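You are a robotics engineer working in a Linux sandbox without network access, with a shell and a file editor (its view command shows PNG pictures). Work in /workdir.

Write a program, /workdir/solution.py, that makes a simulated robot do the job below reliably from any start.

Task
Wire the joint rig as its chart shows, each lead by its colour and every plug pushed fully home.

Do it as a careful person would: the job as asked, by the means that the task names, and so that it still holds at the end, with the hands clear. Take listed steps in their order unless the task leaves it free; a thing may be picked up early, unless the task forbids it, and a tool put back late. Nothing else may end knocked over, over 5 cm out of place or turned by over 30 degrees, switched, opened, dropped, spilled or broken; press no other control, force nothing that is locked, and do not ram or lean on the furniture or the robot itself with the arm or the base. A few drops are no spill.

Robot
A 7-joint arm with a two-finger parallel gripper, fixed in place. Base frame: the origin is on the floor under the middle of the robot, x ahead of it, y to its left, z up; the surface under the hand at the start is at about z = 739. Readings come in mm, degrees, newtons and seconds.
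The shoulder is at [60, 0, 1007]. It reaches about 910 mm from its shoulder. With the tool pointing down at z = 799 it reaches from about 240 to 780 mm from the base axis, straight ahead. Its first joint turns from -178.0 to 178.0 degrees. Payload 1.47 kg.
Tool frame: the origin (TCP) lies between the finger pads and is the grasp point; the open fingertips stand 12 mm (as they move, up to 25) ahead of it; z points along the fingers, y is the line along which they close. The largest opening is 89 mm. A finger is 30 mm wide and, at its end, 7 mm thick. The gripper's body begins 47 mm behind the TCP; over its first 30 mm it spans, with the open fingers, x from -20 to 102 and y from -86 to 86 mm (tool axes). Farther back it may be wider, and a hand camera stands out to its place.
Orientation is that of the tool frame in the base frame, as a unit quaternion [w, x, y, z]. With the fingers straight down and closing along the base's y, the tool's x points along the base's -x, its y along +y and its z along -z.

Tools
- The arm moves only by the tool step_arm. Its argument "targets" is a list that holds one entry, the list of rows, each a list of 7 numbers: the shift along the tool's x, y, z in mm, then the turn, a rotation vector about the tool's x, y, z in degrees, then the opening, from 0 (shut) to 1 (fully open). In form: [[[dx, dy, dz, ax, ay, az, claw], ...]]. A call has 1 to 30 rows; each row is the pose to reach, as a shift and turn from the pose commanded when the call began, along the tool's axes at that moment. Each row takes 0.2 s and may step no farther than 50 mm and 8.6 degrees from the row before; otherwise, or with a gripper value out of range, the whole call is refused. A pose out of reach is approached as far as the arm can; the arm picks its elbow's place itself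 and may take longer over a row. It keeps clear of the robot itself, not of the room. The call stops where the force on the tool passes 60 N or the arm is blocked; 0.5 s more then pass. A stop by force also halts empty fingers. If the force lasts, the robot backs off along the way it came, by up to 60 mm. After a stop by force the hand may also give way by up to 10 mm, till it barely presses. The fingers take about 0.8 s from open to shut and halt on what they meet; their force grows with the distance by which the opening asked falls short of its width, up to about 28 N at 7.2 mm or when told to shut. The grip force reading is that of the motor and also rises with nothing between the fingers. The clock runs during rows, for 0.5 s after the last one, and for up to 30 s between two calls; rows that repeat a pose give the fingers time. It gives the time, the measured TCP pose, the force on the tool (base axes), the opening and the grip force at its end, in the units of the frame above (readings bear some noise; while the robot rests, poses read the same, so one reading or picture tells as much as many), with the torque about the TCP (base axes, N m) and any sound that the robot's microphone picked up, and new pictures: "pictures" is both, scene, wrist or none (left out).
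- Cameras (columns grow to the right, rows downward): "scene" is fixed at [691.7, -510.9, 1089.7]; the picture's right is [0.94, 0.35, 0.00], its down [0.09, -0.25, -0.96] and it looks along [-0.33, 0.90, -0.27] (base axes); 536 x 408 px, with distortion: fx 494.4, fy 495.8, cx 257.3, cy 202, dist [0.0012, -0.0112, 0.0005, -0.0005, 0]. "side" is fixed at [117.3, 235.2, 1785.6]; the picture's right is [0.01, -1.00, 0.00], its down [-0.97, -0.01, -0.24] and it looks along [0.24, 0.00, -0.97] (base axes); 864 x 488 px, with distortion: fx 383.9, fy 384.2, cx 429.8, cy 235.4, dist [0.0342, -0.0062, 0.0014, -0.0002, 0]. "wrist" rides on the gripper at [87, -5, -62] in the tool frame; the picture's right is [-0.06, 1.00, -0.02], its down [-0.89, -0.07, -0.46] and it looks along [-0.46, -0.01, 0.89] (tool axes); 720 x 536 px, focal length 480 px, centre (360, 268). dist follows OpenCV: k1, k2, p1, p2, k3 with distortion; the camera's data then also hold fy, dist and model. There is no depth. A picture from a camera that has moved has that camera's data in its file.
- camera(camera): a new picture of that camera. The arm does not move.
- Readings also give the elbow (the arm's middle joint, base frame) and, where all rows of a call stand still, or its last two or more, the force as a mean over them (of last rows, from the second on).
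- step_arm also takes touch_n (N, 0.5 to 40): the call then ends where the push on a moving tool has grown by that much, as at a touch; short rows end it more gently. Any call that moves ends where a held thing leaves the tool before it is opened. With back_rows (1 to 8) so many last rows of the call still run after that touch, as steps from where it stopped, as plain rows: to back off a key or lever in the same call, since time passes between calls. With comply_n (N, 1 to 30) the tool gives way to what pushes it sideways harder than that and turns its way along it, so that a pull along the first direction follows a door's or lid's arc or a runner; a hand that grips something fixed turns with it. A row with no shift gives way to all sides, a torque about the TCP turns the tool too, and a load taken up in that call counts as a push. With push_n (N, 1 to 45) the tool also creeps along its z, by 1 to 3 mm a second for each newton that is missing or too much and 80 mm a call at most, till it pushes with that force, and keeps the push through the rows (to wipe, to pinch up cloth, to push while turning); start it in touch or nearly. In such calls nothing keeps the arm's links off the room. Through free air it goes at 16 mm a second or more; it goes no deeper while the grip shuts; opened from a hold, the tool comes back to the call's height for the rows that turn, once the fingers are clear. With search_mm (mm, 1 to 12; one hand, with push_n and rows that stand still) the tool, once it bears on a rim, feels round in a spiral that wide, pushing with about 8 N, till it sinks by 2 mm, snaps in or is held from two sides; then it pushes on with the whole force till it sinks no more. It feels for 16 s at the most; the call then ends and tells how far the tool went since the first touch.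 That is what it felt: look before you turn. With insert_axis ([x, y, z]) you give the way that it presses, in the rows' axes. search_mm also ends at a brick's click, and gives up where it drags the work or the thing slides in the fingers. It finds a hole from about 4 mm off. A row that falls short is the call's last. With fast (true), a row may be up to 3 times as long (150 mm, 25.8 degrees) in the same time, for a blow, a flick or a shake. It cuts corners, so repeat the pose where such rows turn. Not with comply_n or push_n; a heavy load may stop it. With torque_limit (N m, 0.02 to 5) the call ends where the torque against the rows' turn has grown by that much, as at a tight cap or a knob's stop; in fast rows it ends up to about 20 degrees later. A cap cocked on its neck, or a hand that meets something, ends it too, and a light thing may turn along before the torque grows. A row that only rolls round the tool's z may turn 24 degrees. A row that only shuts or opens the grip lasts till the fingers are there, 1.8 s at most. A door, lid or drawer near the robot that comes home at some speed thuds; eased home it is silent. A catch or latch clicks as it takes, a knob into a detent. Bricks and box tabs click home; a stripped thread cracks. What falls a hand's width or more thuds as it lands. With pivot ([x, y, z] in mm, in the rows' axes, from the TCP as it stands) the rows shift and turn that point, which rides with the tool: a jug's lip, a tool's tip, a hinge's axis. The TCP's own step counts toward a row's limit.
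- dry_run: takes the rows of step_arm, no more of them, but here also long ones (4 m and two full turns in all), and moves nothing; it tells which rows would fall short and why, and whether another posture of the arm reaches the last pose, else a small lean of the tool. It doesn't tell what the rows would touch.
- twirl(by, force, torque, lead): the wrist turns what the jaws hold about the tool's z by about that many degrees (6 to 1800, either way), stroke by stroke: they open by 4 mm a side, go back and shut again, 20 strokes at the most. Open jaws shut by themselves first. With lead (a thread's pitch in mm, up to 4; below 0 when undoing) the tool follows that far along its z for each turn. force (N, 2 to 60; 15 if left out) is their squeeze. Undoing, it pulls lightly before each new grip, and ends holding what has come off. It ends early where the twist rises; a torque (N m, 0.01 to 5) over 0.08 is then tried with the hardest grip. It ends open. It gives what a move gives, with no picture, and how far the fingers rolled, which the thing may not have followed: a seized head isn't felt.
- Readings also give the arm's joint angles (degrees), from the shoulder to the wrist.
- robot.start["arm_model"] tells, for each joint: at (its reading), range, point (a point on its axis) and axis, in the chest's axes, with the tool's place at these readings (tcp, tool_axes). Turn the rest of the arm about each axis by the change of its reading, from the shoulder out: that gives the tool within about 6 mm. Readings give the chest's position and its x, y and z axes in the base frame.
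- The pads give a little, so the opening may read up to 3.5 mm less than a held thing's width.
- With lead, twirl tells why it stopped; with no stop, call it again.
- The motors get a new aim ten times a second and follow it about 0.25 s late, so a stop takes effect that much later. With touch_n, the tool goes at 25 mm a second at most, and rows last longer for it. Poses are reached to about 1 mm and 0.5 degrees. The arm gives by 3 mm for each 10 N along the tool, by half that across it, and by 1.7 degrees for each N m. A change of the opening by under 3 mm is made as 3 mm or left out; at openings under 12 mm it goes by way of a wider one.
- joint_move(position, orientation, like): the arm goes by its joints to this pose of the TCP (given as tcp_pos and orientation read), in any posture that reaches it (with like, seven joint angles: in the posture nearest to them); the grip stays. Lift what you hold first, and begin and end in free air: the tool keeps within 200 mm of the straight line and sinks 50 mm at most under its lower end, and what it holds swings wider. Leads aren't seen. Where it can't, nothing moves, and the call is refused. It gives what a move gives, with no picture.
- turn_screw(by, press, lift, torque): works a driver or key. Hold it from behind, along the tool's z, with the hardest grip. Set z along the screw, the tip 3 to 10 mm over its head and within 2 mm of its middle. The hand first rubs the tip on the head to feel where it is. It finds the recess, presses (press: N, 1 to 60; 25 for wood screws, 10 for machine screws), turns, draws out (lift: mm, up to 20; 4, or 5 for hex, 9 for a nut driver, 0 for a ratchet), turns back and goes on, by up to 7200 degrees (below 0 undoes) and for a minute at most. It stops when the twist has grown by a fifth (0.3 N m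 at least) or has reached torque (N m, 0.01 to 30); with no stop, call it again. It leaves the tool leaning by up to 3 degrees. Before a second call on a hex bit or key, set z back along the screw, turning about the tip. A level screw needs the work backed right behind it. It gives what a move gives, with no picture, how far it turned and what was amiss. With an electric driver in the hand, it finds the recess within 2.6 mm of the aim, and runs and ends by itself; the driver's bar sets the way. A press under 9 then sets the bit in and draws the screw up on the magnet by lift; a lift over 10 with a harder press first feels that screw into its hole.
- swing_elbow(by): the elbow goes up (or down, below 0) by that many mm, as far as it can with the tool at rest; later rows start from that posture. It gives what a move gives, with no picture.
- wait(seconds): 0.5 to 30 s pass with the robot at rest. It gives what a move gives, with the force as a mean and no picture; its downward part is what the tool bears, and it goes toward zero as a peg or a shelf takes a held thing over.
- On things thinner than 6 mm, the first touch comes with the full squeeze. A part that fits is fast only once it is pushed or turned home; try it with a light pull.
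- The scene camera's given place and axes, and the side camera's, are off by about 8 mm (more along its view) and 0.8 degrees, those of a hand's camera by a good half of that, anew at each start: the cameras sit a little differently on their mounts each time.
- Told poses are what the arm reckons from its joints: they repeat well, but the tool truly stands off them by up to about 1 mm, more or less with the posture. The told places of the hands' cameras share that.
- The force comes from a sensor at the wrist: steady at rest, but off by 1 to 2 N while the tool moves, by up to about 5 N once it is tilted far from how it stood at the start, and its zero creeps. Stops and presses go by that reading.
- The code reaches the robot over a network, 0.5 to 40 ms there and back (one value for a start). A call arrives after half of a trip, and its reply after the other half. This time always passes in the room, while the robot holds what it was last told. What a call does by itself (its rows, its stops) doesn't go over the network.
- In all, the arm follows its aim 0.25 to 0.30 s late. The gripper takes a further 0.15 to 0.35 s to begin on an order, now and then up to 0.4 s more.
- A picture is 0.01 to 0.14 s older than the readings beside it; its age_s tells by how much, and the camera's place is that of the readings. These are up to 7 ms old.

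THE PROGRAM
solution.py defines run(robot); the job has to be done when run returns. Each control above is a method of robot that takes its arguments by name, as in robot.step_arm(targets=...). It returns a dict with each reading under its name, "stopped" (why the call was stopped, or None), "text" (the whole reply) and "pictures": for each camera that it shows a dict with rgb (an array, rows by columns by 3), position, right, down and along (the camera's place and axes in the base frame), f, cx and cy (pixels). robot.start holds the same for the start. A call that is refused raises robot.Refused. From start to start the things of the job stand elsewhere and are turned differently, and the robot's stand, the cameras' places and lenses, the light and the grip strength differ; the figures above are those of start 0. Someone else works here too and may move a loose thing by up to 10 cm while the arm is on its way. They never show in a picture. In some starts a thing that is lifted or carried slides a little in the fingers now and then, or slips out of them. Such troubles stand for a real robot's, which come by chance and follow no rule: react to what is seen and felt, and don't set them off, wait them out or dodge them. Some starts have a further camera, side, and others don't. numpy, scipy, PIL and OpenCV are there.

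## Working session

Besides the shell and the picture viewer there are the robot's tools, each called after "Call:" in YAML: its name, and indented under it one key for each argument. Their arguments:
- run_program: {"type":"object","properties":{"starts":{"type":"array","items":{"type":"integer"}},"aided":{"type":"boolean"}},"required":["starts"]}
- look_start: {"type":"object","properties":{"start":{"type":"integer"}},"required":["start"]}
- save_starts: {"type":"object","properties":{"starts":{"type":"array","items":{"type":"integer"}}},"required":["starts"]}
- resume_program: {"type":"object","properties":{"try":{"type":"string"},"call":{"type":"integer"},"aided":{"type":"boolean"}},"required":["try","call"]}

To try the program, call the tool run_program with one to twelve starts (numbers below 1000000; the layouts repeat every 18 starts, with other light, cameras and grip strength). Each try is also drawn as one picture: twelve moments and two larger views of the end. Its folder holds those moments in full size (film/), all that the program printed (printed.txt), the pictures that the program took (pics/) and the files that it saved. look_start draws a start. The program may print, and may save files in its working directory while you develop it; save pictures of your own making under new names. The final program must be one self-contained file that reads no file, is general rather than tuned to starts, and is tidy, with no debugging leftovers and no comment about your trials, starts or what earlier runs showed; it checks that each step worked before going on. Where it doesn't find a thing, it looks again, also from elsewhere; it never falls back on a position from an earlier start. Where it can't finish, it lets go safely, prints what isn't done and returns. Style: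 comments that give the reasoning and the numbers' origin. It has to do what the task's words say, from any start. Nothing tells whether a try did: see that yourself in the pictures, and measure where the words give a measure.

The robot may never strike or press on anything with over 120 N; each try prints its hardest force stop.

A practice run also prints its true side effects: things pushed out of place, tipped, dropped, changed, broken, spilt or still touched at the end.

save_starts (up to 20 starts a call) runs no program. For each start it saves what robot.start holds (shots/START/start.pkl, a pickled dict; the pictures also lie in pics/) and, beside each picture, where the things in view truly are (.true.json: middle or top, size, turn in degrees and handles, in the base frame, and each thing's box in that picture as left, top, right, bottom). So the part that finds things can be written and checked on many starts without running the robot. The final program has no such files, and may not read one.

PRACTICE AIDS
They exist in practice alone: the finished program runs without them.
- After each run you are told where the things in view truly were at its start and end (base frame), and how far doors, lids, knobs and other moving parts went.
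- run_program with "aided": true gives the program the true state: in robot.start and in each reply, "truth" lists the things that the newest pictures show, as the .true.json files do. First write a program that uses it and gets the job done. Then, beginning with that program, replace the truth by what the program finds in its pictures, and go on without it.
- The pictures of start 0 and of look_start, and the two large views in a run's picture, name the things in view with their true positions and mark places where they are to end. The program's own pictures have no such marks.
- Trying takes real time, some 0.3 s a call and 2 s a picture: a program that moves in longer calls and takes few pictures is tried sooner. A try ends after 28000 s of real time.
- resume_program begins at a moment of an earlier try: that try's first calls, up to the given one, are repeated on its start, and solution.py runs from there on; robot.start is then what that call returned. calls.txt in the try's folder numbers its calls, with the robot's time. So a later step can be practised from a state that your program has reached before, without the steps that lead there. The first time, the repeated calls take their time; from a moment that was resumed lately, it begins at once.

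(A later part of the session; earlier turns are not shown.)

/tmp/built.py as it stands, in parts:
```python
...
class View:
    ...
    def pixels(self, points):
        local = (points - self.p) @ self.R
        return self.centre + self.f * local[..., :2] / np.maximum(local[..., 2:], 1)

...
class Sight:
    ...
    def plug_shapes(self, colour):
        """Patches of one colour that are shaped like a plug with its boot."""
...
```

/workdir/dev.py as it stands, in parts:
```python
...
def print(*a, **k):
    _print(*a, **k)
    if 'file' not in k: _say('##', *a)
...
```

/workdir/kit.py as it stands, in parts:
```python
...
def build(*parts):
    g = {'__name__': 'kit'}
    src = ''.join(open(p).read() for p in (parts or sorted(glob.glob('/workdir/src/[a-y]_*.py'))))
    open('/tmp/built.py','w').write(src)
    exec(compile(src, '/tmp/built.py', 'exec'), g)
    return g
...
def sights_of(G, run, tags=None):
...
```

```bash
cd /workdir && cat src/d_chart.py src/f_grasp.py dev.py; cat t14.py kit.py
```

```text
def colour_strengths(balanced, shade):
    """How strongly each pixel shows each lead's colour; from 1 on it counts as that colour.

    `balanced` is RGB over that of the grey ground, `shade` brightness over that of the ground
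    nearby. The leads' saturation is over 0.4 and the ground's under 0.1; even where its gloss
    mirrors a lamp, black is under 0.62 of the ground.
    """
    hue = cv2.cvtColor(balanced.astype(np.float32), cv2.COLOR_RGB2HSV)[..., 0]
    vivid = np.ptp(balanced, axis=-1) / (balanced.max(-1) + 0.1) / 0.27
    nearest = np.argmin([np.abs(wrap(hue - own)) for own in HUES.values()], axis=0)
    strengths = {colour: vivid * (nearest == k) for k, colour in enumerate(HUES)}
    strengths["black"] = np.log(np.clip(shade, 0.1, 1)) / np.log(0.62) * (vivid < 0.8)
    return {colour: strength.astype(np.float32) for colour, strength in strengths.items()}


def read_chart(left, right, middle):
    """The chart's wiring as socket index -> colour, or None if it does not read consistently.

    The two views share one standpoint, so they join up on any plane. The plane used is roughly
    that of the board, which leans back behind the rig, at 1 mm a pixel.
    """
    plane = ([middle, 225, 240] + np.arange(-380, 380)[:, None] * X
             + np.arange(150, -150, -1)[:, None, None] * (turn(X, -27) @ Z))
    halves = [view.sample(view.rgb, half) for view, half in zip((left, right), np.split(plane, 2, axis=1))]
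    papers = [np.median(paper, (0, 1)) for paper in (halves[0][100:250, -200:], halves[1][100:250, :200])]
    sheet = cv2.GaussianBlur(np.hstack([half / paper for half, paper in zip(halves, papers)]), (0, 0), 1)

    # A socket is a 15 mm dot with bare paper to either side. Lines and letters are under 9 mm wide.
    ink = (1 - sheet.min(-1)).astype(np.float32)
    solid = cv2.erode(ink, cv2.getStructuringElement(cv2.MORPH_ELLIPSE, (11, 11)))
    beside = np.max([np.roll(ink, shift, axis=1) for shift in (-15, -11, 11, 15)], axis=0)
    is_dot = (solid - np.abs(beside) > 0.3) & (np.roll(ink, 11, axis=0) < 0.3)
    dots = cv2.connectedComponentsWithStats(cv2.dilate(is_dot.astype(np.uint8), np.ones((5, 5))))[3][1:]
    row = max((dots[np.abs(dots[:, 1] - y) < 6] for y in dots[:, 1]), key=len, default=[])
    if len(row) != SOCKETS:
        return None

    # Each lead is a line of its own colour that leaves both its dots downward.
    wiring = {}
    for colour, strength in colour_strengths(sheet, sheet.max(-1)).items():
        ends = [k for k, (x, y) in enumerate(sorted(row.round().astype(int).tolist()))
                if np.median(strength[y + 18:y + 38, x - 1:x + 2]) > 1]
        if len(ends) != 2:
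            return None
        wiring.update(dict.fromkeys(ends, colour))
    return wiring


@dataclass
class Grasp:
    spot: np.ndarray        # midway between the fingertips, at the height of their lowest corner
    heading: float          # of the hand
    tilt: float
    opening: float
    along: float            # the way from the plug's tip
    facing: int             # 1 with the camera behind the plug, -1 with it in front
    cost: float
    side: int = 0
    direct: bool = False    # the plug can go into its socket in this grasp

    @property
    def on_body(self):
        """Otherwise it is on the cable, which serves only to move the plug elsewhere."""
        return self.along < PIN + 2 * BODY[0] + BOOT

    @property
    def pose(self):
        R = hand_axes(self.heading, self.tilt)
        return self.spot + FINGER_HALF * abs(R[2, 0]) * Z - TIP * R[:, 2], R

    def seated(self, plug, socket, p=None):
        """The hand's pose with the plug home, if it was gripped with the TCP at p."""
        planned, R = self.pose
        # The closing fingers centre the plug and square it up; only its pitch stays as it was.
        held = (plug.centre - (planned if p is None else p)) @ R * [1, 0, 1]
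        level = hand_axes(90, self.tilt - plug.pitch)
        return socket - BODY[0] * Y - level @ held, level


@cache
def hand_points(opening):
    """The hand as points in the tool frame, close enough that no part of a plug fits between them."""
    return np.concatenate([block(*(np.linspace(low, high, 2 + int((high - low) / (6 if zs[1] > 0 else 14)))
                                   for low, high in (xs, ys, zs))) for xs, ys, zs in hand_parts(opening)])


def clearance(pose, opening, plugs):
    """How much room the hand has to the modules and to these plugs as it comes down to a pose."""
    points = pose[0] + hand_points(opening) @ pose[1].T
    gaps = [front - points[points[:, 2] < top + 3, 1].max(initial=-999)
            for front, top in ((-2, MODULE_HEIGHT), (28, KNOB_HEIGHT))]
    for plug in plugs:
        local = (points[points[:, 2] < plug.centre[2] + 30] - plug.centre) @ plug.axes
        for part in PLUG_PARTS:
            low = local[local[:, 2] < part[2, 1] + 1, :2]
            gaps.append(np.maximum(part[:2, 0] - low, low - part[:2, 1]).max(1).min(initial=999))
    return min(gaps)


def grasp_options(plug, cable, buried):
    """Ways to take hold of a plug, each with a cost for how far it departs from the usual one.

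    Usually the fingertips go 8 mm behind the body's middle, which keeps them 9 mm off the module
    with the plug home, and the hand leans back by 8 degrees, away from the knobs. More lean gives
    more reach. A hand that is askew needs a wider opening, and turns the plug as it shuts.
    A lead whose end is `buried` that far has to be taken beyond there and drawn out.
    """
    tilts = {8: 0, 16: 0.3, 25: 0.7}
    facings = {1: 0, -1: 1}
    for back, opening, tilt, askew, facing in itertools.product((8, 5, 12, 17), (27, 21.5), tilts,
                                                                (0, 15, -15), facings):
        lean = np.clip(tilt + facing * plug.pitch, -5, 27)      # beyond that the camera nears the bench
        spot = plug.carry(-back * X) - (BODY[2] - 1) * Z
        cost = (abs(back - 8) / 8 + 0.4 * (opening < 25) + abs(askew) / 15 + 14 * (buried > 0)
                + tilts[tilt] + facings[facing])
        yield Grasp(np.maximum(spot, [-np.inf, -np.inf, 1]), plug.heading + askew + 90 * (1 - facing), lean,
                    opening + abs(askew) / 2, PIN + BODY[0] + back, facing, cost)
    free = [stretch for stretch in cable if buried + 25 < stretch.along < 0.75 * LEAD]
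    for (k, stretch), tilt, askew, facing in itertools.product(enumerate(free[1:22:2]), tilts,
                                                               (0, 25, -25, 45, -45), facings):
        cost = 1 + 0.25 * k + abs(askew) / 40 + tilts[tilt] + facings[facing]
        yield Grasp(np.r_[stretch.at[:2], 0.5], stretch.heading + askew + 90 * (1 - facing), tilt - 8,
                    18 + 0.6 * abs(askew), stretch.along, facing, cost)


def clear_grasps(plug, sight, loose, seated, buried):
    """The grasps that the hand has room for. Tight ones and cables under the fingers cost more."""
    def swept(behind, beside):
        across = grasp.opening / 2 + beside
        cells = block(np.arange(-FINGER_HALF - behind, FINGER_HALF + 1, 2), np.arange(-across, across + 1, 2), 0)
        return grasp.spot * [1, 1, 0] + cells @ turn(Z, grasp.heading).T

    def strands(mask, cells):
        """One for each cable that runs across a finger's width; a cell is 4 square mm."""
        return 4 * sight.view.sample(mask, cells[None]).sum() / (2 * FINGER_HALF * CABLE)

    others = [other for other in loose + seated if np.linalg.norm(other.centre - plug.centre) < 230 + buried]
    cable = sight.cable(plug)
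    lying = sight.clutter(plug, sight.solid)
    # A seated plug's cable comes down to the bench between 50 and 200 mm from the modules.
    hanging = sight.clutter(plug, {other.colour for other in seated},
                            [stretch for stretch in cable if stretch.along < LEAD - 150])
    for grasp in grasp_options(plug, cable, buried):
        room = clearance(grasp.pose, grasp.opening, others)
        if room < 0.7:
            continue
        tips, shanks = swept(0, 8), swept(3 + grasp.tilt / 2, 16)
        for stretch in cable:
            if abs(stretch.along - grasp.along) < 45:
                tips = tips[np.linalg.norm((tips - stretch.at)[:, :2], axis=1) > CABLE]
        heights = np.interp(shanks[:, 1:2], (-200, -50), (CABLE / 2, SOCKET_HEIGHT))
        # On the body the fingers can stay above a cable that lies flat; on the cable they would pinch both.
        cost = ((1 if grasp.on_body else 3) * strands(lying, tips + CABLE / 2 * Z)
                + heights.mean() / 8 * sum(strands(hanging, shanks + share * heights * Z) for share in (0.6, 1)))
        yield replace(grasp, cost=grasp.cost + max(0, 3.5 - room) / 3 + cost)




# ---- development harness ----
import pickle as _pickle, time as _time, traceback as _tb
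class _Spy:
    def __init__(s, robot):
        s._r = robot; s.start = robot.start; s.Refused = robot.Refused; s.log = [('start', {}, s._slim(robot.start))]; s.n = 0; s.t = 0; s.truth = robot.start.get('truth')
    def _slim(s, r):
        r = dict(r)
        r['pictures'] = {c: {k: (cv2.imencode('.png', v)[1].tobytes() if k == 'rgb' else v) for k, v in p.items()} for c, p in r.get('pictures', {}).items() if c == 'wrist'}
        return r
    def __getattr__(s, name):
        def call(**kw):
            s.n += 1
            try:
                r = getattr(s._r, name)(**kw)
            except s._r.Refused as e:
                s.log.append((name, kw, {'refused': str(e)})); print('REFUSED', s.n, name, e); raise
            s.log.append((name, kw, s._slim(r)))
            s.t = r.get('time', s.t)
            if r.get('truth'): s.truth = r['truth']
            if r.get('heard') and 'snap' not in str(r['heard']): print('   heard', r['heard'], 'call', s.n)
            return r
        return call
_out = open('trace.txt', 'w')
def _say(*a):
    print('%4d %5.0fs' % (SPY.n, SPY.t), *a, file=_out, flush=True)
_print = print
def print(*a, **k):
    _print(*a, **k)
    if 'file' not in k: _say('##', *a)
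def _f(v): return '(' + ' '.join('%.1f' % x for x in v) + ')'
def _pl(p, job): return '%s %s h%.0f p%.0f s%.2f c%.2f' % (p.colour, _f(p.centre - [min(job.rig.marks), 0, 0]), p.heading, p.pitch, p.score, p.covered)
def _gr(g): return 'None' if g is None else '%s h%.0f t%.0f o%.0f f%d side%d cost%.1f %s' % ('body%d' % g.along if g.on_body else 'CABLE%d' % g.along, g.heading, g.tilt, g.opening, g.facing, g.side, g.cost, 'direct' if g.direct else 'RELOCATE')
def _plain(d):
    if isinstance(d, Errand): return [_plain(d.plug), d.socket, _plain(d.grasp), d.aim, d.parks, d.buried]
    if isinstance(d, (Plug, Grasp)): return dict(vars(d))
    if isinstance(d, (list, tuple)): return [_plain(x) for x in d]
    return d
def note(tag, data=None, job=None):
    SPY.log.append(('note', tag, _plain(data)))
    if tag == 'rig': _say('rig shoulder', _f(job.arm.shoulder - job.rig.sockets[0]), 'yaw %.0f scatter %.2f' % (heading_of(job.rig.axes[:, 1]), job.rig.scatter))
    if tag == 'survey': _say('survey', len(data), 'of', len(job.wiring) - len(job.seated), 'log', len(SPY.log))
    if tag == 'choice': _say('choice', _pl(data.plug, job), '->', data.socket, 'PARK' * bool(data.parks), 'BURIED%d' % data.buried if data.buried else '', 'total%.1f' % data.cost, _gr(data.grasp))
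    if tag == 'hover': _say('  hover', _pl(data.plug, job), _gr(data.grasp))
    if tag == 'took': _say('  took w%.1f dz%.1f' % (job.arm.width, job.arm.p[2] - data.pose[0][2]))
    if tag == 'short': _say('  SHORT', _f(job.arm.p - data[0]), _f(turn_between(job.arm.R, data[1])), job.arm.joints)
    if tag == 'press': _say('  press', data[0], _f(job.arm.measured()[0] - data[1]), 'F', _f(job.arm.force), job.arm.reading.get('heard'), 'w%.1f' % job.arm.width, 'stopped' if job.arm.reading['stopped'] else '')
    if tag == 'gap': _say('gap', *data)
    if tag == 'say': _say(data)
    if tag == 'end': print('END gaps', *('%d:%.1f' % kv for kv in sorted(job.seated.items())))
_run = run
def run(robot):
    global SPY
    SPY = _Spy(robot); t0 = _time.time(); c0 = _time.process_time()
    try:
        _run(SPY)
    except Exception:
        print('CRASH', _tb.format_exc())
    finally:
        _pickle.dump(SPY.log, open('log.pkl', 'wb'))
        print('real %.0f s, cpu %.0f s, calls %d' % (_time.time() - t0, _time.process_time() - c0, SPY.n))
"""black-plug detection in hover and survey pictures: old vs new"""
import sys
from kit import *
from multiprocessing import Pool
def work(run):
    res=[]
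    for ver in ('old/src_v3','src'):
        G=build(*sorted(glob.glob('/workdir/'+ver+'/[a-y]_*.py'))); miss=[]; false=[]; tot=0
        log=load(run); start=next(i for i,l in enumerate(log) if l[1]=='survey')-12
        idx=[i for i,l in enumerate(log) if i>start and l[0]!='note' and l[2].get('pictures',{}).get('wrist') and not (log[i+1][1]=='gap')]
        hover=[i for i in idx if log[i][2]['gripper_width']<60]
        for s in sights_of(G,run,set(hover+idx[::5])):
            s.masks={'black':s.masks['black']}
            T=[t for t in s.T if t[0]=='black']
            P=s.plugs
            for c,at,h in T:
                px=s.view.pixels(at)
                if at[2]<14 and 40<px[0]<680 and 60<px[1]<500 and s.view.sample(s.seen,(at+G['block']((-14,0,14),(-14,0,14),0))[None]).min()>0.9:
                    tot+=1
                    if not any(np.linalg.norm((p.centre-at)[:2])<6 for p in P): miss.append(s.i)
            for p in P:
                ray=G['unit'](p.centre-s.view.p)
                if not any(np.linalg.norm(np.cross(ray,at-s.view.p))<20 for c,at,h in T): false.append((s.i,round(float(p.score),2),int(p.centre[1])))
        res.append('%d miss %s false %s'%(tot,miss,false))
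    return run+'\n  old '+res[0]+'\n  new '+res[1]
for r in Pool(2).imap(work,[a.replace('runs/','') for a in sys.argv[1:]]): print(r,flush=True)
import pickle, cv2, numpy as np, glob, os
np.set_printoptions(precision=2, suppress=True, linewidth=200)
def build(*parts):
    g = {'__name__': 'kit'}
    src = ''.join(open(p).read() for p in (parts or sorted(glob.glob('/workdir/src/[a-y]_*.py'))))
    open('/tmp/built.py','w').write(src)
    exec(compile(src, '/tmp/built.py', 'exec'), g)
    return g
def load(run):
    return pickle.load(open(f'/workdir/runs/{run}/log.pkl', 'rb'))
def pic(reply):
    p = dict(reply['pictures']['wrist']); p['rgb'] = cv2.imdecode(np.frombuffer(p['rgb'], np.uint8), cv2.IMREAD_UNCHANGED); return p
def shots(log):
    """(index, picture, reply, tag)"""
    out = []
    for i, (n, kw, r) in enumerate(log):
        if n != 'note' and r.get('pictures', {}).get('wrist'):
            tag = log[i + 1][1] if i + 1 < len(log) and log[i + 1][0] == 'note' else None
            out.append((i, pic(r), r, tag))
    return out
def notes(log, tag):
    return [d for n, t, d in log if n == 'note' and t == tag]
DATA = ['012_start8','012_start17'] + [f'013_start{n}' for n in (3,4,5,12,15,21,56,60006)]
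def true_plugs(truth, origin, axes):
    """(colour, centre of whole, heading mod 180, tilt)"""
    out = []
    for t in truth:
        if t['name'].endswith('plug'):
            out.append((t['name'].split()[0], (np.array(t['centre']) - origin) @ axes, (t['yaw'] + 90 - np.degrees(np.arctan2(axes[1, 0], axes[0, 0])) + 90) % 360 - 90, t.get('tilt'), t['size'][2]))
    return out
def sights_of(G, run, tags=None):
    from scipy.spatial.transform import Rotation
    log=load(run); mount,origin,axes,marks=notes(log,'rig')[0]
    for i,p,r,tag in shots(log):
        if tags and tag not in tags and i not in tags: continue
        v=G['View'](p); v.place(mount,origin,axes)
        tp=(np.array(r['tcp_pos'])-origin)@axes; tR=axes.T@Rotation.from_quat(np.roll(r['orientation'],-1)).as_matrix()
        solids=[tp+G['block'](*b)@tR.T for b in G['hand_parts'](r['gripper_width'])[:6]]+[G['block']((x-50,x+50),(-1,110),(0,142)) for x in marks if abs(x-v.p[0])<600]
        s=G['Sight'](v,solids); s.tp,s.tR,s.tag,s.i=tp,tR,tag,i
        s.T=[(c,at-(L-32)/2*G['ahead'](h),h) for c,at,h,_,L in true_plugs(r.get('truth') or [],origin,axes)]
        yield s
WIRING={0:'black',2:'black',1:'yellow',3:'yellow',5:'blue',6:'blue',7:'orange',8:'orange',9:'green',10:'green'}
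def surveys(G, run, every=1):
    """(call, [sights], seated, truth plugs, sockets) for each survey of a logged run"""
    from scipy.spatial.transform import Rotation
    log=load(run); mount,origin,axes,marks=notes(log,'rig')[0]; sockets=np.array([[x,0,40] for x in sorted(marks)])
    n=0; seated=set(); pics=[]; k=None; count=0
    for name,kw,r in log[1:]:
        if name!='note':
            n+=1
            if 'snap' in str(r.get('heard')): seated.add(k)
            if r.get('pictures',{}).get('wrist'): pics.append(r)
        elif kw=='choice': k=r[1]
        elif kw=='resumed': seated=set(r[0]); n=r[1]
        elif kw=='survey':
            count+=1
            if (count-1)%every: continue
            out=[]; T={}
            for r in pics[-4:]:
                v=G['View'](pic(r)); v.place(mount,origin,axes)
                tp=(np.array(r['tcp_pos'])-origin)@axes; tR=axes.T@Rotation.from_quat(np.roll(r['orientation'],-1)).as_matrix()
                solids=[tp+G['block'](*b)@tR.T for b in G['hand_parts'](r['gripper_width'])[:6]]+[G['block']((x-50,x+50),(-1,110),(0,142)) for x in marks if abs(x-v.p[0])<600]
                s=G['Sight'](v,solids); s.solids=solids; out.append(s)
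                for c,at,h,tl,L in true_plugs(r.get('truth') or [],origin,axes): T[c,tuple((at/8).round())]=(c,at,h,L)
            yield n,out,set(seated),list(T.values()),sockets
def offline_job(G, run, call=None):
    """A Job that has just done the survey that ended at (or first after) that call."""
    class Rb: pass
    log=load(run); rb=Rb(); rb.start=dict(log[0][2])
    if 'wrist' not in rb.start['pictures']: rb.start['pictures']=next(r for n,k,r in log if n=='camera')['pictures']
    job=G['Job'](rb); rig=job.rig
    rig.mount,rig.origin,rig.axes,rig.marks=notes(log,'rig')[0]; job.arm.set_frame(rig.origin,rig.axes); job.wiring=dict(WIRING)
    if run in DATA: reps=[s[2] for s in shots(log) if s[3]=='survey']
    else:
        n=0; pics=[]; k=None
        for name,kw,r in log[1:]:
            if name!='note':
                n+=1
                if 'snap' in str(r.get('heard')): job.seated[k]=0
                if r.get('pictures',{}).get('wrist'): pics.append(r)
            elif kw=='choice': k=r[1]
            elif kw=='resumed': job.seated=dict.fromkeys(r[0],0); n=r[1]
            elif kw=='survey' and n>=(call or 0): break
        reps=pics[-4:]
    it=iter(reps)
    def look_at(*a):
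        rep=next(it); job.arm.reading=rep; job.arm.p,job.arm.R=job.arm.measured(); v=G['View'](pic(rep)); rig.place(v); return v
    job.look_at=look_at
    return job, job.survey(False)
def top_view(job, loose=(), label='', u=(-150,1000)):
    x0=job.rig.sockets[0,0]+u[0]
    g=np.stack(np.meshgrid(x0+np.arange(0,u[1]-u[0],1.),np.arange(20,-320.,-1),3),-1)[:,:,0]
    ims=np.array([s.view.sample(s.view.rgb,g) for s in job.overview])
    w=np.array([np.abs(g[...,0]-s.view.meet(s.view.centre,np.zeros(3),np.array([0,0,1.]))[0])+999*(i.sum(-1)==0) for s,i in zip(job.overview,ims)])
    im=np.take_along_axis(ims,w.argmin(0)[None,...,None],0)[0][...,::-1].copy()
    P=lambda a:(int(a[0]-x0),int(20-a[1]))
    for p in loose:
        cv2.arrowedLine(im,P(p.centre),P(p.carry(np.array([30,0,0.]))),(0,0,255),1)
        for st in loose[p].cable(p):
            cv2.circle(im,P(st.at),5 if st.under else 0,(255,0,255) if st.under else (255,255,255),1 if st.under else 2)
    cv2.putText(im,label,(5,330),0,0.6,(0,0,255),2)
    return im
def before_notes(G, run, tag):
    """(call, note data, Sight of the last picture before that note, sockets, reply)"""
    from scipy.spatial.transform import Rotation
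    log=load(run); mount,origin,axes,marks=notes(log,'rig')[0]; sockets=np.array([[x,0,40] for x in sorted(marks)]); n=0; last=[]
    def sight(r):
        v=G['View'](pic(r)); v.place(mount,origin,axes)
        tp=(np.array(r['tcp_pos'])-origin)@axes; tR=axes.T@Rotation.from_quat(np.roll(r['orientation'],-1)).as_matrix()
        solids=[tp+G['block'](*b)@tR.T for b in G['hand_parts'](r['gripper_width'])[:6]]+[G['block']((x-50,x+50),(-1,110),(0,142)) for x in marks if abs(x-v.p[0])<600]
        s=G['Sight'](v,solids); s.T=true_plugs(r.get('truth') or [],origin,axes); return s
    for name,kw,r in log[1:]:
        if name!='note':
            n+=1
            if r.get('pictures',{}).get('wrist'): last=last[-1:]+[r]
        elif kw=='resumed': n=r[1]
        elif kw==tag:
            s=sight(last[-1]); s.previous=lambda l=last[0]:sight(l)
            yield n,r,s,sockets
```

```bash
cd /workdir && sed -n 1,330p src/z_job.py
```

```text
@dataclass
class Errand:
    """A plug's next journey: into its socket, or out of another lead's way."""
    plug: Plug
    socket: int
    aim: float              # the x at which it ends
    parks: bool
    cost: float
    buried: float = 0.0     # how much of the lead has to be drawn out from under another first
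    grasp: Grasp = None


class Job:
    def __init__(self, robot):
        self.arm, self.rig = Arm(robot), Rig()
        self.wiring = {}            # socket index -> colour
        self.seated = {}            # socket index -> how far its plug stands out from home
        self.tries = Counter()      # per colour, since one of its plugs last went in
        self.parked = Counter()     # per socket, how often its plug was put out of the way
        self.overview = []          # the sights of the last survey
        self.failed = []            # the grasps that did not work out
        self.pull = SNAG            # the drag at which a carry is given up
        self.wary = False           # a cable may hang on the hand

    @property
    def unfinished(self):
        return [k for k in self.wiring if self.seated.get(k, EMPTY) > HOME]

    # Moving and looking

    def rise(self):
        """Go straight up. If a cable hangs on the fingers, give way to its pull till it drops off."""
        arm, rest = self.arm, self.arm.force
        height = 300 if self.wary else CRUISE       # higher than the loop of a wired lead reaches
        for opening in (45, 45, 18, 18, FULL_OPENING, FULL_OPENING, 18, 45):
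            if arm.p[2] > height - 5 or arm.creep(np.r_[arm.p[:2], height]) or not arm.reading["stopped"]:
                self.wary = False
                return
            note('say', 'hooked %s %s' % (arm.p.round(), (arm.force - rest).round(1)))  # dev
            self.wary, height = True, 300
            eased = arm.p + 30 * unit(arm.force - rest - 0.1 * Z)
            arm.creep(np.clip(eased, [-np.inf, -np.inf, SOCKET_HEIGHT + BODY[2] + TIP + 5], [np.inf, -100, np.inf]))
            arm.jaws(opening)
        raise Trouble("a cable is caught on the hand")

    def go(self, p, R, side=None):
        """Go to a pose at cruising height; one that is out of reach is drawn toward mid reach."""
        arm = self.arm
        self.rise()
        out = (p - arm.shoulder) * [1, 1, 0]
        inward = unit(out) * np.sign(520 - np.linalg.norm(out))
        for shift, side in itertools.product(range(0, 250, 25), [side] if side else arm.sides((p, R))):
            q = arm.posture(p + shift * inward, R, side)
            if q is not None and arm.fly(p + shift * inward, R, q):
                return
        raise Trouble("a pose is out of reach")

    def look(self):
        view = View(self.arm.picture())
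        self.rig.place(view)
        return view

    def look_at(self, target, height, tilt, heading=None):
        """Aim the camera at a point: with no heading, as squarely as the wrist allows on its side."""
        arm = self.arm

        def pose():
            R = hand_axes(heading, tilt)
            eye, gaze = R @ arm.eye, R @ arm.gaze
            return target + gaze * (height + eye[2] - target[2]) / gaze[2] - eye, R

        if heading is None:
            heading = 90
            while abs(arm.wrist_angle(*pose(), arm.side)) > 165:
                heading += 3 * arm.side
        self.go(*pose())
        arm.opening = FULL_OPENING
        return self.look()

    def sight(self, view):
        arm = self.arm
        solids = [arm.p + block(*part) @ arm.R.T for part in hand_parts(arm.width)[:6]]
        solids += [block((x - 50, x + 50), (-1, 110), (0, KNOB_HEIGHT))
                   for x in self.rig.marks if abs(x - view.p[0]) < 600]
        solids += [plug.carry(block(*np.c_[-BODY - 1, BODY + 1])) for plug in self.seated_plugs()]
        return Sight(view, solids)

    def seated_plugs(self):
        return [Plug(self.wiring[k], self.rig.sockets[k] - (BODY[0] + gap) * Y, 90) for k, gap in self.seated.items()]

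    # The rig and its chart

    def sight_rings(self, *aim):
        try:
            self.rig.add(self.look_at(*aim))
        except Trouble:     # the other standpoints make up for one that can't be reached
            return
        self.arm.set_frame(self.rig.origin, self.rig.axes)

    def find_rig(self):
        arm, rig = self.arm, self.rig
        first = arm.bearing(arm.p)
        for reach, swing in itertools.product((620, 720, 520), (0, -25, 25, -50, 50, -80, 80)):
            target = np.r_[(arm.shoulder + reach * ahead(first + swing))[:2], ROUGH_BENCH]
            self.sight_rings(target, ROUGH_BENCH + CRUISE + 20, 12, first + swing + 12 * arm.side)
            if rig.marks:
                break
        else:
            raise Trouble("the rig was not found")
        # Share of the row's length, turn of the hand and its tilt: only views from well apart
        # tell an error of the camera's mount from one of the rig's place.
        stations = [(0.12, -15, 25), (0.12, -55, 0), (0.4, -15, 0), (0.4, -35, 22),
                    (0.65, 35, 22), (0.65, 15, 0), (0.88, 50, 0), (0.88, 15, 25)]
        for more in (0, 8, 14):
            for way, outermost in ((1, max), (-1, min))[::-arm.side]:
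                count = 0
                while count < len(rig.marks) < SOCKETS:
                    count = len(rig.marks)
                    beyond = np.array([outermost(rig.marks) + 60 * way, 0, SOCKET_HEIGHT])
                    self.sight_rings(beyond, CRUISE, 18 + more)
            for share, swing, tilt in stations[::-arm.side]:
                target = rig.sockets[0] + share * (rig.sockets[-1] - rig.sockets[0])
                self.sight_rings(target, CRUISE, tilt + more, arm.bearing(target) + swing)
            if len(rig.marks) == SOCKETS:
                note('rig', (rig.mount, rig.origin, rig.axes, rig.marks), self)  # dev
                return
        raise Trouble(f"{len(rig.marks)} sockets were found, not {SOCKETS}")

    def find_wiring(self):
        """The chart is wider than one picture, so the camera pans over it from one standpoint."""
        arm, middle = self.arm, self.rig.sockets[[0, -1], 0].mean()
        for eye in ([0, -230, 420], [-50, -190, 470], [50, -190, 380], [0, -140, 440]):
            views = {}
            for side in (arm.side, -arm.side):
                R = hand_axes(95 + 20 * side, 35)
                self.go(eye + middle * X - R @ arm.eye, R)
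                views[side] = self.look()
                note('chart')  # dev
            self.wiring = read_chart(views[1], views[-1], middle) or {}
            if self.wiring:
                return
        raise Trouble("the chart could not be read")

    # Choosing the next plug

    def survey(self, wide):
        """The loose plugs, each with the sight that shows it best. A wide survey adds other views."""
        left, right = self.rig.sockets[[0, -1], 0]
        stations = [(x, -105, 340) for x in np.linspace(left + 20, right, 4)]
        if wide:
            stations += [(x, y, 260) for x in np.linspace(left - 90, right + 120, 6) for y in (-30, -190)]
        stations.sort(reverse=bool(self.arm.p[0] > (left + right) / 2))
        self.overview = [self.sight(self.look_at(np.array([x, y, 0]), height, 0)) for x, y, height in stations]
        wanted = Counter(colour for k, colour in self.wiring.items() if k not in self.seated)
        seen = {plug: sight for sight in self.overview for plug in sight.plugs
                if left - 300 < plug.centre[0] < right + 300}
        loose = {}
        while seen:
            best = max(seen, key=lambda plug: plug.score)
            same = {plug: seen.pop(plug) for plug in list(seen)
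                    if plug.colour == best.colour and np.linalg.norm(plug.centre - best.centre) < 12}
            if wanted[best.colour]:
                wanted[best.colour] -= 1
                plug = max(same, key=lambda plug: plug.score + len(same[plug].cable(plug)) / 200)
                loose[plug] = same[plug]
        # Where a plug shows in no view, follow the cable from its mate to where that goes out of sight.
        for mate in [*loose, *self.seated_plugs()] if wide else []:
            sight = max(self.overview, key=lambda sight: wanted[mate.colour] and len(sight.cable(mate)))
            for end in sight.cable(mate)[-1:] if wanted[mate.colour] else []:
                centre = np.r_[(end.at - (BODY[0] + BOOT) * ahead(end.heading))[:2], BODY[2]]
                loose[Plug(mate.colour, centre, end.heading + 180, covered=1)] = sight
        note('survey', list(loose), self)  # dev
        return loose

    def homes(self, colour):
        return sorted(k for k in self.wiring if self.wiring[k] == colour)

    def assign(self, loose):
        """Each loose plug's socket. A lead whose ends pass each other gets a twist, so left goes left."""
        sockets = {}
        for plug in loose:
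            free = [k for k in self.homes(plug.colour) if k not in self.seated]
            sockets[plug] = min(free, key=lambda k: abs(self.rig.sockets[k, 0] - plug.centre[0]))
            for mate in loose:
                if mate.colour == plug.colour and mate is not plug:
                    rightward = np.cross(ahead(plug.heading) + ahead(mate.heading) + Y, Z)
                    sockets[plug] = free[int((plug.centre - mate.centre) @ rightward > 0)]
        return sockets

    def errands(self, loose):
        """What could be done next, each with a cost for how it would hinder the leads that are left.

        A wired lead is a closed loop, and no plug under it can be carried out over it. So no lead
        should be laid across a loose one; where two have to change places, one is parked first.
        """
        xs, sockets = self.rig.sockets[:, 0], self.assign(loose)
        ends = {plug.colour: np.array([end.centre[0] for end in [*loose, *self.seated_plugs()]
                                       if end.colour == plug.colour]) for plug in loose}

        def bars(k, plug):
            """Would a cable from socket k bar the plug's way? A lead spreads 90 mm beyond its ends."""
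            way = np.sign(sockets[plug] - k)
            return (self.wiring[k] != plug.colour and way * (plug.centre[0] - xs[k]) < 30
                    and max(way * (ends[plug.colour] - xs[k])) > -90)

        # Leads whose sockets alternate have to cross in any case.
        clashes = {(plug.colour, other.colour) for plug, other in itertools.product(loose, loose)
                   if bars(sockets[plug], other)
                   and np.ptp(np.searchsorted(self.homes(plug.colour), self.homes(other.colour))) == 0}
        for plug, k in sockets.items():
            twin, = set(self.homes(plug.colour)) - {k}
            mate = [x for x in ends[plug.colour] if x != plug.centre[0]]
            blocked = any(plug.colour == upper for upper, _ in clashes)
            aims = {xs[k]: 15 * blocked + (11 if twin in self.seated else 8) * sum(bars(k, other) for other in loose)}
            for way, edge in ((1, max(self.wiring)), (-1, min(self.wiring))):
                # The ends of a parked lead lie 110 and 190 mm beyond the last socket in use.
                slot = xs[edge] + 150 * way + 40 * np.sign(k - twin)
                outermost = max(ends, key=lambda colour: max(way * ends[colour]))
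                if (blocked and plug.colour == outermost and any(outermost == lower for _, lower in clashes)
                        and twin not in self.seated and way * (slot - plug.centre[0]) > 25 + 60 * self.parked[k]):
                    aims[slot] = 4 + abs(slot - plug.centre[0]) / 100
            for aim, cost in aims.items():
                # The end that moves away from the other goes first.
                cost += np.clip(np.sign(k - twin) * (mate[0] - aim) / 20 + 1.5, 0, 6) if mate else 3
                yield Errand(plug, k, aim, aim != xs[k], cost + 1.5 * self.tries[plug.colour])

    def buried(self, plug, sight, aim):
        """How far from its tip a lead last passes under one that it would be carried over."""
        low, high = sorted((plug.centre[0], aim))
        swept = block(np.arange(low - 10, high + 10, 2), np.arange(plug.centre[1] - 40, 0, 3), CABLE / 2)
        crossed = {colour for colour, other in itertools.product(sight.solid, self.overview)
                   if other.view.sample(other.solid[colour], swept[:30000, None]).sum() > 10}
        return max((stretch.along for stretch in sight.cable(plug) if stretch.under in crossed),
                   default=(PIN + 2 * BODY[0]) * (plug.covered > 0.08))

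    def plan(self, errand, grasps):
        """The best grasp that the arm can reach; one that needs no regrasp counts as 3 better."""
        arm, plug, socket = self.arm, errand.plug, self.rig.sockets[errand.socket]
        known, best = {}, None

        def reaches(p, R, side):
            key = side, *np.round(p / 10), *np.round(R.ravel(), 2)
            if key not in known:
                known[key] = arm.posture(p, R, side) is not None
            return known[key]

        # What has failed costs more, so that the next try is a different one.
        grasps = [replace(grasp, cost=grasp.cost + 3 * sum(
            np.linalg.norm(grasp.spot - failed.spot) < 12 and grasp.on_body == failed.on_body
            for failed in self.failed)) for grasp in grasps]
        for grasp in sorted(grasps, key=lambda grasp: grasp.cost):
            if best and best.cost <= grasp.cost:
                break
            (p, R), (home, level) = grasp.pose, grasp.seated(plug, socket)
            fits = not errand.parks and grasp.on_body and grasp.facing > 0 and clearance((home, level), 27, []) > 0
            for side in arm.sides((p, R), (np.r_[errand.aim, home[1:]], level)):
                # The arm gives under the push, so its aim has to reach 15 mm farther.
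                direct = fits and reaches(home + 15 * Y, level, side)
                cost = grasp.cost + 3 * (not direct and not errand.parks)
                if (best is None or cost < best.cost) and reaches(p, R, side) and reaches(p + HOVER * Z, R, side):
                    best = replace(grasp, cost=cost, side=side, direct=direct)
        return best

    def choose(self, loose):
        """The cheapest errand, with its grasp."""
        best = None
        for errand in sorted(self.errands(loose), key=lambda errand: errand.cost):
            if best is None or errand.cost < best.cost:
                plug, others = errand.plug, [other for other in loose if other is not errand.plug]
                # If drawing it out doesn't help, the crossing may be misread: every third try ignores it.
                errand.buried = self.buried(plug, loose[plug], errand.aim) * (self.tries[plug.colour] % 3 != 2)
                errand.grasp = self.plan(errand, clear_grasps(plug, loose[plug], others, self.seated_plugs(), errand.buried))
                if errand.grasp:
                    errand.cost += errand.grasp.cost + errand.buried / 30
                    best = errand if best is None or errand.cost < best.cost else best
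        return best

    # Handling a plug

    def locate(self, plug, aside, above):
        """Find the plug again in the sight from above; the one from aside gives its height."""
        def off_ray(other, sight, point):
            return np.linalg.norm(np.cross(unit(other.centre - sight.view.p), point - sight.view.p))

        alike = [other for other in above.plugs if other.colour == plug.colour]
        near = min(alike, key=lambda other: off_ray(other, above, plug.centre), default=None)
        if near is None or off_ray(near, above, plug.centre) > 45:
            raise Trouble(f"the {plug.colour} plug is no longer where it was")
        rest = [other for other in above.plugs if other is not near]
        ray = near.centre - above.view.p
        places = [near.centre + ray * rise / ray[2] for rise in range(60)]
        pairs = [(off_ray(other, aside, at) + 0.05 * at[2], at, other) for other in aside.plugs for at in places
                 if other.colour == plug.colour and abs(wrap(other.heading - near.heading)) < 35]
        if pairs:
            _, at, other = min(pairs, key=lambda pair: pair[0])
            fine = fit_plug(replace(near, centre=at, covered=min(near.covered, other.covered)),
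                            [aside, above], (6, 6, 6, 15, 10))
            # Two views give the height to about 1.5 mm and the pitch to 3 degrees.
            if fine.score > 0.5 and (fine.centre[2] > BODY[2] + 2 or abs(fine.pitch) > 6):
                return fine, rest
            near = replace(near, covered=fine.covered)
        return near, rest

    def close_in(self, errand):
        """Hover over the grasp and look again, as the lead may have been moved meanwhile."""
        arm = self.arm
        for _ in range(3):
            grasp, (p, R) = errand.grasp, errand.grasp.pose
            if grasp.on_body:
                # Step aside the way that eases the wrist.
                step = 100 * R[:, 1] * np.sign(R[:, 1] @ ahead(arm.bearing(p) - 90 * grasp.side))
                self.go(np.r_[(p + step)[:2], CRUISE], R, grasp.side)
                arm.opening = 45
                aside = self.sight(self.look())
            self.go(np.r_[p[:2], CRUISE], R, grasp.side)
            arm.opening = 45
            self.move(p + HOVER * Z, R)
            above = self.sight(self.look())
            if not grasp.on_body:
                return self.centre_on_cable(errand, above)
            errand.plug, others = self.locate(errand.plug, aside, above)
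            errand.grasp = grasp = self.plan(errand, clear_grasps(errand.plug, above, others, self.seated_plugs(), errand.buried))
            note('hover', errand, self)  # dev
            if grasp is None:
                raise Trouble("there is no room for the fingers")
            if (grasp.side == arm.side and np.linalg.norm((grasp.pose[0] - p)[:2]) < 25
                    and np.linalg.norm(turn_between(R, grasp.pose[1])) < 20):
                return
        raise Trouble("no grasp held up to a closer look")
```

```bash
cd /workdir && sed -n 330,642p src/z_job.py
```

```text
    @staticmethod
    def centre_on_cable(errand, sight):
        grasp = errand.grasp
        across = np.arange(-10, 10.1, 0.5)[:, None] * ahead(grasp.heading + 90)
        found = sight.view.sample(sight.masks[errand.plug.colour], (grasp.spot + across + CABLE / 2 * Z)[None])[0]
        if found.sum() < 4:
            raise Trouble("the cable is no longer where it was")
        grasp.spot = grasp.spot + found @ across / found.sum()

    def move(self, p, R, **options):
        """Go straight to a pose in free air; if the arm's own choice of elbow falls short, set it."""
        arm = self.arm
        if arm.line(p, R, **options):
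            return
        if arm.reading["stopped"]:
            raise Trouble("the lead slipped out" if arm.width < 1.5 else "something held the hand back")
        note('short', (p, R), self)  # dev
        q = arm.posture(p, R, arm.side)
        if q is None or not arm.fly(p, R, q):
            raise Trouble("a pose is out of reach")

    def lower(self, p, R):
        """Go down to a pose, or till the fingers just touch something."""
        if not self.arm.creep(p, R, force=3, speed=20):
            self.arm.line(self.arm.p + 0.8 * Z, R)

    def take(self, grasp):
        arm, (p, R) = self.arm, grasp.pose
        arm.opening, self.wary = grasp.opening, True
        self.move(p + (HOVER - 15) * Z, R)
        self.lower(p, R)
        # Fingers that stand on a cable still get the upper half of a body.
        if arm.p[2] - p[2] > (CABLE + 2.5 if grasp.on_body else 3):
            raise Trouble("something is under the fingers")
        arm.jaws(0)
        if grasp.on_body and arm.width > 2 * BODY[1] + 0.8 and arm.p[2] - p[2] < CABLE - 1:
            arm.jaws(grasp.opening)     # a cable came between: shut above it
            arm.line(p + (CABLE + 0.5) * Z)
            arm.jaws(0)
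        note('took', grasp, self)  # dev
        if not (abs(arm.width - 2 * BODY[1]) < 0.8 if grasp.on_body else 1.5 < arm.width < 12):
            raise Trouble(f"the fingers shut to {arm.width:.1f} mm")

    def carry(self, p, R, stand):
        """Take what is held to a pose; `stand` is the TCP's height when that rests on the bench.

        If the lead snags, go back the same way, which undoes whatever it was wound round.
        """
        arm = self.arm
        low, high = sorted((arm.p[0], p[0]))
        crossing = any(low - 30 < self.rig.sockets[k, 0] < high + 30 for k in self.seated)
        height = max(arm.p[2], stand + (SOCKET_HEIGHT + BODY[2] + 7 if crossing else SOCKET_HEIGHT - BODY[2]))
        # The more the hand is turned from square, the farther it sticks out toward the modules.
        askew = max(abs(wrap(heading_of(-axes[:, 0]) - 90)) for axes in (arm.R, R))
        lane = -55 - 0.7 * min(askew, 100)
        way = [(arm.p, arm.R), (np.r_[arm.p[:2], height], arm.R), (np.r_[arm.p[0], min(arm.p[1], lane), height], arm.R),
               (np.r_[p[0], min(p[1], lane), height], R), (p, R)]
        for done, (at, axes) in enumerate(way):
            try:
                if np.linalg.norm(at - arm.p) > 0.5 or np.linalg.norm(turn_between(arm.R, axes)) > 0.5:
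                    self.move(at, axes, speed=25, touch_n=self.pull)
            except Trouble:
                all(arm.width > 1.5 and arm.creep(*pose, force=2 * SNAG) for pose in way[done - 1::-1])
                raise

    def draw_out(self, errand):
        """Draw the held lead back and up till its buried end has come out, or the lead is taut."""
        grasp = errand.grasp
        out = self.arm.p + (errand.buried + 20) * unit(Z - grasp.facing * ahead(grasp.heading))
        out[1] = np.clip(out[1], -BENCH_DEPTH, -90)
        self.arm.creep(out)
        note('say', '  drawn out %s' % (self.arm.p - out).round())  # dev

    def set_down(self, errand, stand):
        """Lay the held plug on a clear patch near its aim, pointing at the rig if the wrist allows."""
        arm, grasp = self.arm, errand.grasp
        reach = grasp.along - PIN - BODY[0]     # from the fingers to the body's middle
        corner = np.array([errand.aim - 300, -BENCH_DEPTH, 0])
        grid = corner + np.stack(np.meshgrid(np.arange(0, 600, 4), np.arange(0, BENCH_DEPTH - 20, 4), 0,
                                             indexing="ij"), -1)[:, :, 0]
        taken = sum(sight.view.sample(sight.clutter(errand.plug, sight.solid), grid) for sight in self.overview) > 0.3
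        room = np.minimum(4 * ndimage.distance_transform_edt(np.pad(~taken, 1))[1:-1, 1:-1], 26)
        spots, options = grid[::3, ::3].reshape(-1, 3), []
        for k in set(self.homes(errand.plug.colour)) & set(self.seated):     # leave 70 mm of slack for its bends
            spots = spots[np.linalg.norm(spots - self.rig.sockets[k], axis=1) < max(LEAD - grasp.along - 25, 140)]
        # Pointing down, the tool reaches from 180 to 720 mm ahead of the shoulder.
        awkward = np.abs(np.linalg.norm((spots - arm.shoulder)[:, :2], axis=1) - 475) > 255
        for heading in range(-90, 270, 15):
            plugs = spots + reach * ahead(heading)
            clear = np.min([ndimage.map_coordinates(room, (spots + step * ahead(heading) - corner).T[:2] / 4, order=0)
                            for step in (-15, 15, reach, reach + 25)], axis=0)
            costs = np.linalg.norm(plugs - [errand.aim, -120, 0], axis=1) / 10 + abs(wrap(heading - 90)) / 12 - clear
            costs[(spots[:, 1] > -100) | (plugs[:, 1] > -70) | awkward] += 99
            options += [(costs[index], heading, *spots[index]) for index in np.argsort(costs)[:60:20]]
        for _, heading, *spot in sorted(options):
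            p, R = replace(grasp, spot=np.array(spot), heading=heading + 90 * (1 - grasp.facing)).pose
            p[2] = stand
            swing = arm.wrist_angle(p, R, arm.side) - arm.wrist_angle(arm.p, arm.R, arm.side)
            if abs(swing) < 150 and arm.posture(p + 40 * Z, R, arm.side) is not None:
                # Come down backward, so that a dangling plug is laid out straight.
                self.carry(p + (15 + reach / 2) * Z + reach / 3 * ahead(heading), R, stand)
                note('say', '  set down %s h%d' % ((p - self.rig.sockets[0] * X).round(), heading))  # dev
                return self.lower(p, R)
        raise Trouble("there is nowhere to lay the plug")

    def roll_over(self, grasp, way):
        """Turn the plug that lies between the fingers onto its next face, holding it by its round boot.

        The hand rolls from 15 degrees one way to 55 the other, which is all that the bench allows.
        """
        def pose(roll, lift):
            R = hand_axes(heading, 0, roll * way)
            return boot + lift * Z - (TIP - 4) * R[:, 2], R

        arm, heading = self.arm, heading_of(-self.arm.R[:, 0])
        boot = arm.p + TIP * arm.R[:, 2] - (PIN + 2 * BODY[0] + FINGER_HALF + 3 - grasp.along) * ahead(heading)
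        boot[2] = BODY[2]
        arm.jaws(22)
        arm.creep(*pose(0, 0))
        arm.jaws(14)
        self.lower(*pose(-15, 0))
        arm.jaws(0)
        note('say', '  boot w%.1f' % arm.width)  # dev
        if all(arm.creep(*pose(roll, 20)) for roll in (0, 30, 55)):
            self.lower(*pose(55, 3))
        note('say', '  rolled %s %s %s' % ((arm.p - pose(55, 3)[0]).round(1), turn_between(arm.R, pose(55, 3)[1]).round(), arm.joints))  # dev
        arm.jaws(16)
        arm.creep(arm.p - 25 * arm.R[:, 2])
        arm.creep(*pose(0, 50))

    def press(self, home, level, rest):
        """Push on in steps till the plug snaps home or slides in the fingers, then ease off.

        The push bends the arm aside by about 0.4 mm/N and tips the hand, which would jam the pin.
        So each step also yields to the side force and levels the hand again.
        """
        arm, after = self.arm, 0
        for _ in range(22):
            (at, axes), load = arm.measured(), arm.force - rest
            after += arm.snapped        # it snaps 1.5 mm before it bottoms, so three more steps follow
            if after > 3 or -load[1] > PUSH or at[1] > home[1] + 4 and not after:
                break
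            arm.line(arm.p + 2 * Y + 0.4 * load * [1, 0, 1], level @ axes.T @ arm.R)
        note('press', (_, home), self)  # dev
        arm.line(arm.measured()[0] - (not arm.snapped) * Y, level, speed=25)

    def press_by_boot(self, k, level):
        """Push on the back of a plug that stands in its socket; unlike a grip, that can't slip or cock it.

        The fingertips' front corners bear on it at the height of its axis, to either side of the boot.
        """
        arm = self.arm
        home = self.rig.sockets[k] - 2 * BODY[0] * Y + level @ [FINGER_HALF, 0, -TIP]
        arm.jaws(26)
        arm.p, arm.R = arm.measured()
        arm.creep(home - PIN * Y, level)
        arm.jaws(10)        # between the widths of boot and body
        rest = arm.force
        arm.creep(home, speed=8)
        self.press(home, level, rest)

    def entered(self):
        """A pin that is in its hole can't be moved aside."""
        at = self.arm.p
        free = self.arm.creep(at + 5 * X, speed=5)
        self.arm.line(at, speed=25)
        note('say', '  entered %s' % (not free))  # dev
        return not free

    def insert(self, home, level):
        """Push the held plug in, feeling for the hole if it meets the rim; tells whether it entered."""
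        arm, before, rest = self.arm, self.arm.p, self.arm.force
        arm.snapped = False
        for search in (0, 4, 9):
            arm.creep(home + 4 * Y, speed=8)
            note('say', '  touch %.1f' % (arm.p - home)[1])  # dev
            if search and not arm.snapped:
                arm.send(np.zeros((4, 6)), push_n=12, search_mm=search, insert_axis=(Y @ arm.R).tolist())
                arm.p, arm.R = arm.measured()
                note('press', (-search, home), self)  # dev
            # The catch begins 7 mm short of home, and the shortest pin is 10 mm long.
            if arm.snapped or arm.p[1] > home[1] - 8 or self.entered():
                self.press(home, level, rest)
                if arm.snapped or self.entered():
                    return True
            arm.line(np.r_[arm.p[0], before[1], arm.p[2]], speed=25)
            arm.p, arm.R = arm.measured()       # a search leaves the arm's aim off by some mm
            arm.line(before, level, speed=25)
            if arm.width < 1.5:
                raise Trouble("the plug slipped out")
        return False

    def deliver(self, errand):
        """Take the held plug into its socket, or if that is not its errand or fails, lay it down."""
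        arm, plug, grasp, k = self.arm, errand.plug, errand.grasp, errand.socket
        stand = arm.p[2] - (plug.centre[2] - BODY[2]) * grasp.on_body
        home, level = grasp.seated(plug, self.rig.sockets[k], arm.measured()[0])
        arm.line(arm.p + 4 * Z - 3 * Y)     # off the bench and the modules: any force now is the lead's
        if grasp.direct:
            self.carry(home - (PIN + 4) * Y, level, stand)
            if self.insert(home, level):
                if not arm.snapped:
                    self.press_by_boot(k, level)
                self.seated[k] = 0 if arm.snapped else 2 * HOME
                self.let_go()
                self.wary = False
                self.inspect([k])
                if k not in self.unfinished:
                    self.tries[plug.colour], self.failed = 0, []
                return
            print(f"The {plug.colour} plug did not go in; it is laid down and taken anew.")
        elif errand.buried and not grasp.on_body:
            self.draw_out(errand)
        self.set_down(errand, stand)
        self.let_go()

    def unjam(self, k):
        """Draw out a plug that is stuck short of home, to be taken anew; if it won't come, push again."""
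        arm, socket = self.arm, self.rig.sockets[k]
        plug = Plug(self.wiring[k], socket - (BODY[0] + self.seated[k]) * Y, 90)
        print(f"The {plug.colour} plug is stuck short of home; it is drawn out again.")
        errand = Errand(plug, k, socket[0], False, 0)
        errand.grasp = self.plan(errand, [grasp for grasp in grasp_options(plug, [], 0) if grasp.heading == 90])
        if errand.grasp is None:
            raise Trouble("a pose is out of reach")
        p, R = errand.grasp.pose
        self.go(np.r_[p[:2], CRUISE], R, errand.grasp.side)
        self.take(errand.grasp)
        arm.creep(p - (PIN + 6) * Y, force=35, speed=8)
        arm.snapped = False
        if self.entered():
            self.press_by_boot(k, R)
        else:
            del self.seated[k]
            self.set_down(errand, p[2] - SOCKET_HEIGHT + BODY[2])
        self.let_go()

    def let_go(self):
        """Open by 5 mm a side and, once above the neighbours, wide: a springy lead may wedge in the gap."""
        arm = self.arm
        arm.jaws(max(arm.opening, 18, min(arm.width + 10, 30)))
        arm.creep(arm.p + 22 * Z)
        if clearance((arm.p, arm.R), 60, self.seated_plugs()) > 0:
            arm.jaws(60)

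    def inspect(self, sockets):
        """See how far home the plugs are. Leads on the bench can mislead, so news takes two views."""
        for k in sorted(sockets, reverse=self.arm.side > 0):
            socket, gaps = self.rig.sockets[k], [self.seated.get(k, EMPTY)]
            for aside in (25 * Y, 45 * X, 40 * Y - 45 * X):
                gap = plug_gap(self.look_at(socket + aside, CRUISE, 0), self.wiring[k], socket)
                note('gap', (k, gap), self)  # dev
                alike = [other for other in gaps if abs(gap - other) < 1.5]
                if alike:
                    self.seated[k] = min(gap, *alike)
                    break
                gaps.append(gap)
            self.seated = {k: gap for k, gap in self.seated.items() if gap != EMPTY}

    def fetch(self, errand):
        note('choice', errand, self)  # dev
        arm, colour = self.arm, errand.plug.colour
        self.pull = min(SNAG + self.tries[colour], 2 * SNAG)
        self.tries[colour] += not errand.parks
        self.parked[errand.socket] += errand.parks
        try:
            self.close_in(errand)
            self.take(errand.grasp)
            self.deliver(errand)
        except Trouble as trouble:
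            print(f"Trouble with the {colour} lead: {trouble}.")
            self.failed += filter(None, [errand.grasp])
            if arm.opening == 0:
                self.lower(np.r_[arm.p[:2], min(arm.p[2], TIP + 6)], arm.R)
            self.let_go()
            self.inspect(self.homes(colour))

    def wire(self):
        """Ten plugs take about 14 rounds, with the parking; the rest are for what goes wrong."""
        idle = 0
        for _ in range(ROUNDS):
            try:
                if len(self.seated) < len(self.wiring):
                    errand = self.choose(self.survey(wide=False)) or self.choose(self.survey(wide=True))
                    if errand:
                        self.fetch(errand)
                        continue
                self.inspect(self.wiring)
                stuck = [k for k in self.unfinished if k in self.seated]
                if stuck:
                    self.unjam(stuck[0])
                elif not self.unfinished or (idle := idle + 1) > 2:
                    return
            except Trouble as trouble:
                print(f"Trouble: {trouble}.")
                self.let_go()


def run(robot):
    job = Job(robot)
    try:
        job.find_rig()
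        job.find_wiring()
        job.wire()
        job.look_at(job.rig.sockets.mean(0) - 100 * Y, 340, 0)      # leaves the hand well clear
    except Trouble as trouble:
        print(f"Giving up: {trouble}.")
    if not job.wiring:
        print("Not done: nothing is wired.")
    for k in job.unfinished:
        print(f"Not done: the {job.wiring[k]} plug is not home in socket {k + 1} from the left.")
    note('end', None, job)  # dev
```

```bash
cd /workdir && cat > t15.py <<'EOF'
"""crops of rgb + black strength + vivid near the true black plugs"""
import sys
from kit import *
G=build(); tiles=[]
for a in sys.argv[1:]:
    run,idx=a.split(':'); idx=set(map(int,idx.split(',')))
    for s in sights_of(G,run,idx):
        for c,at,h in s.T:
            if c!='black' or at[2]>14: continue
            px=s.view.pixels(at).astype(int)
            if not(40<px[0]<680 and 60<px[1]<500): continue
            sh=s.plug_shapes('black')
            near=[p for p in sh if np.linalg.norm((p.centre-at)[:2])<10]
            ok=[p for p in s.plugs if p.colour=='black' and np.linalg.norm((p.centre-at)[:2])<6]
            print(run,s.i,at.round(),round(h),'rough',[(round(float(p.score),2),p.heading) for p in near],'ok',[round(float(p.score),2) for p in ok])
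            if ok: continue
            r=int(45*s.view.f/np.linalg.norm(at-s.view.p))
            def crop(im):
                im=cv2.copyMakeBorder(im,r,r,r,r,cv2.BORDER_CONSTANT)
                return cv2.resize(im[px[1]:px[1]+2*r,px[0]:px[0]+2*r],(240,240),interpolation=cv2.INTER_NEAREST)
            st=cv2.applyColorMap(np.clip(s.strengths['black']*85,0,255).astype(np.uint8),cv2.COLORMAP_JET)
            m=np.dstack([s.masks['black']*255,s.solid['black']*255,(1-s.seen)*255]).astype(np.uint8)
            tiles.append(np.vstack([crop(s.view.rgb[...,::-1].copy()),crop(st),crop(m)]))
cv2.imwrite('v/a.png',np.hstack(tiles[:7]))
EOF
python3 t15.py 021_start5409:51,140,188,318 021_start7210:93,184,594
```

```text
021_start5409 51 [-400.  -38.    8.] 85 rough [(1.4, np.int64(85))] ok [1.76]
021_start5409 51 [-321.  -46.    8.] 75 rough [] ok []
021_start5409 140 [-325.  -46.    8.] 56 rough [] ok []
021_start5409 188 [-325.  -46.    8.] 56 rough [] ok []
021_start5409 318 [-325.  -46.    8.] 56 rough [] ok []
021_start7210 93 [-653.  -87.    9.] 118 rough [(1.32, np.int64(120))] ok [1.7]
021_start7210 93 [-515.  -44.    9.] 101 rough [] ok []
021_start7210 184 [-515.  -43.    9.] 103 rough [] ok []
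021_start7210 594 [-515.  -43.    9.] 103 rough [] ok []
```

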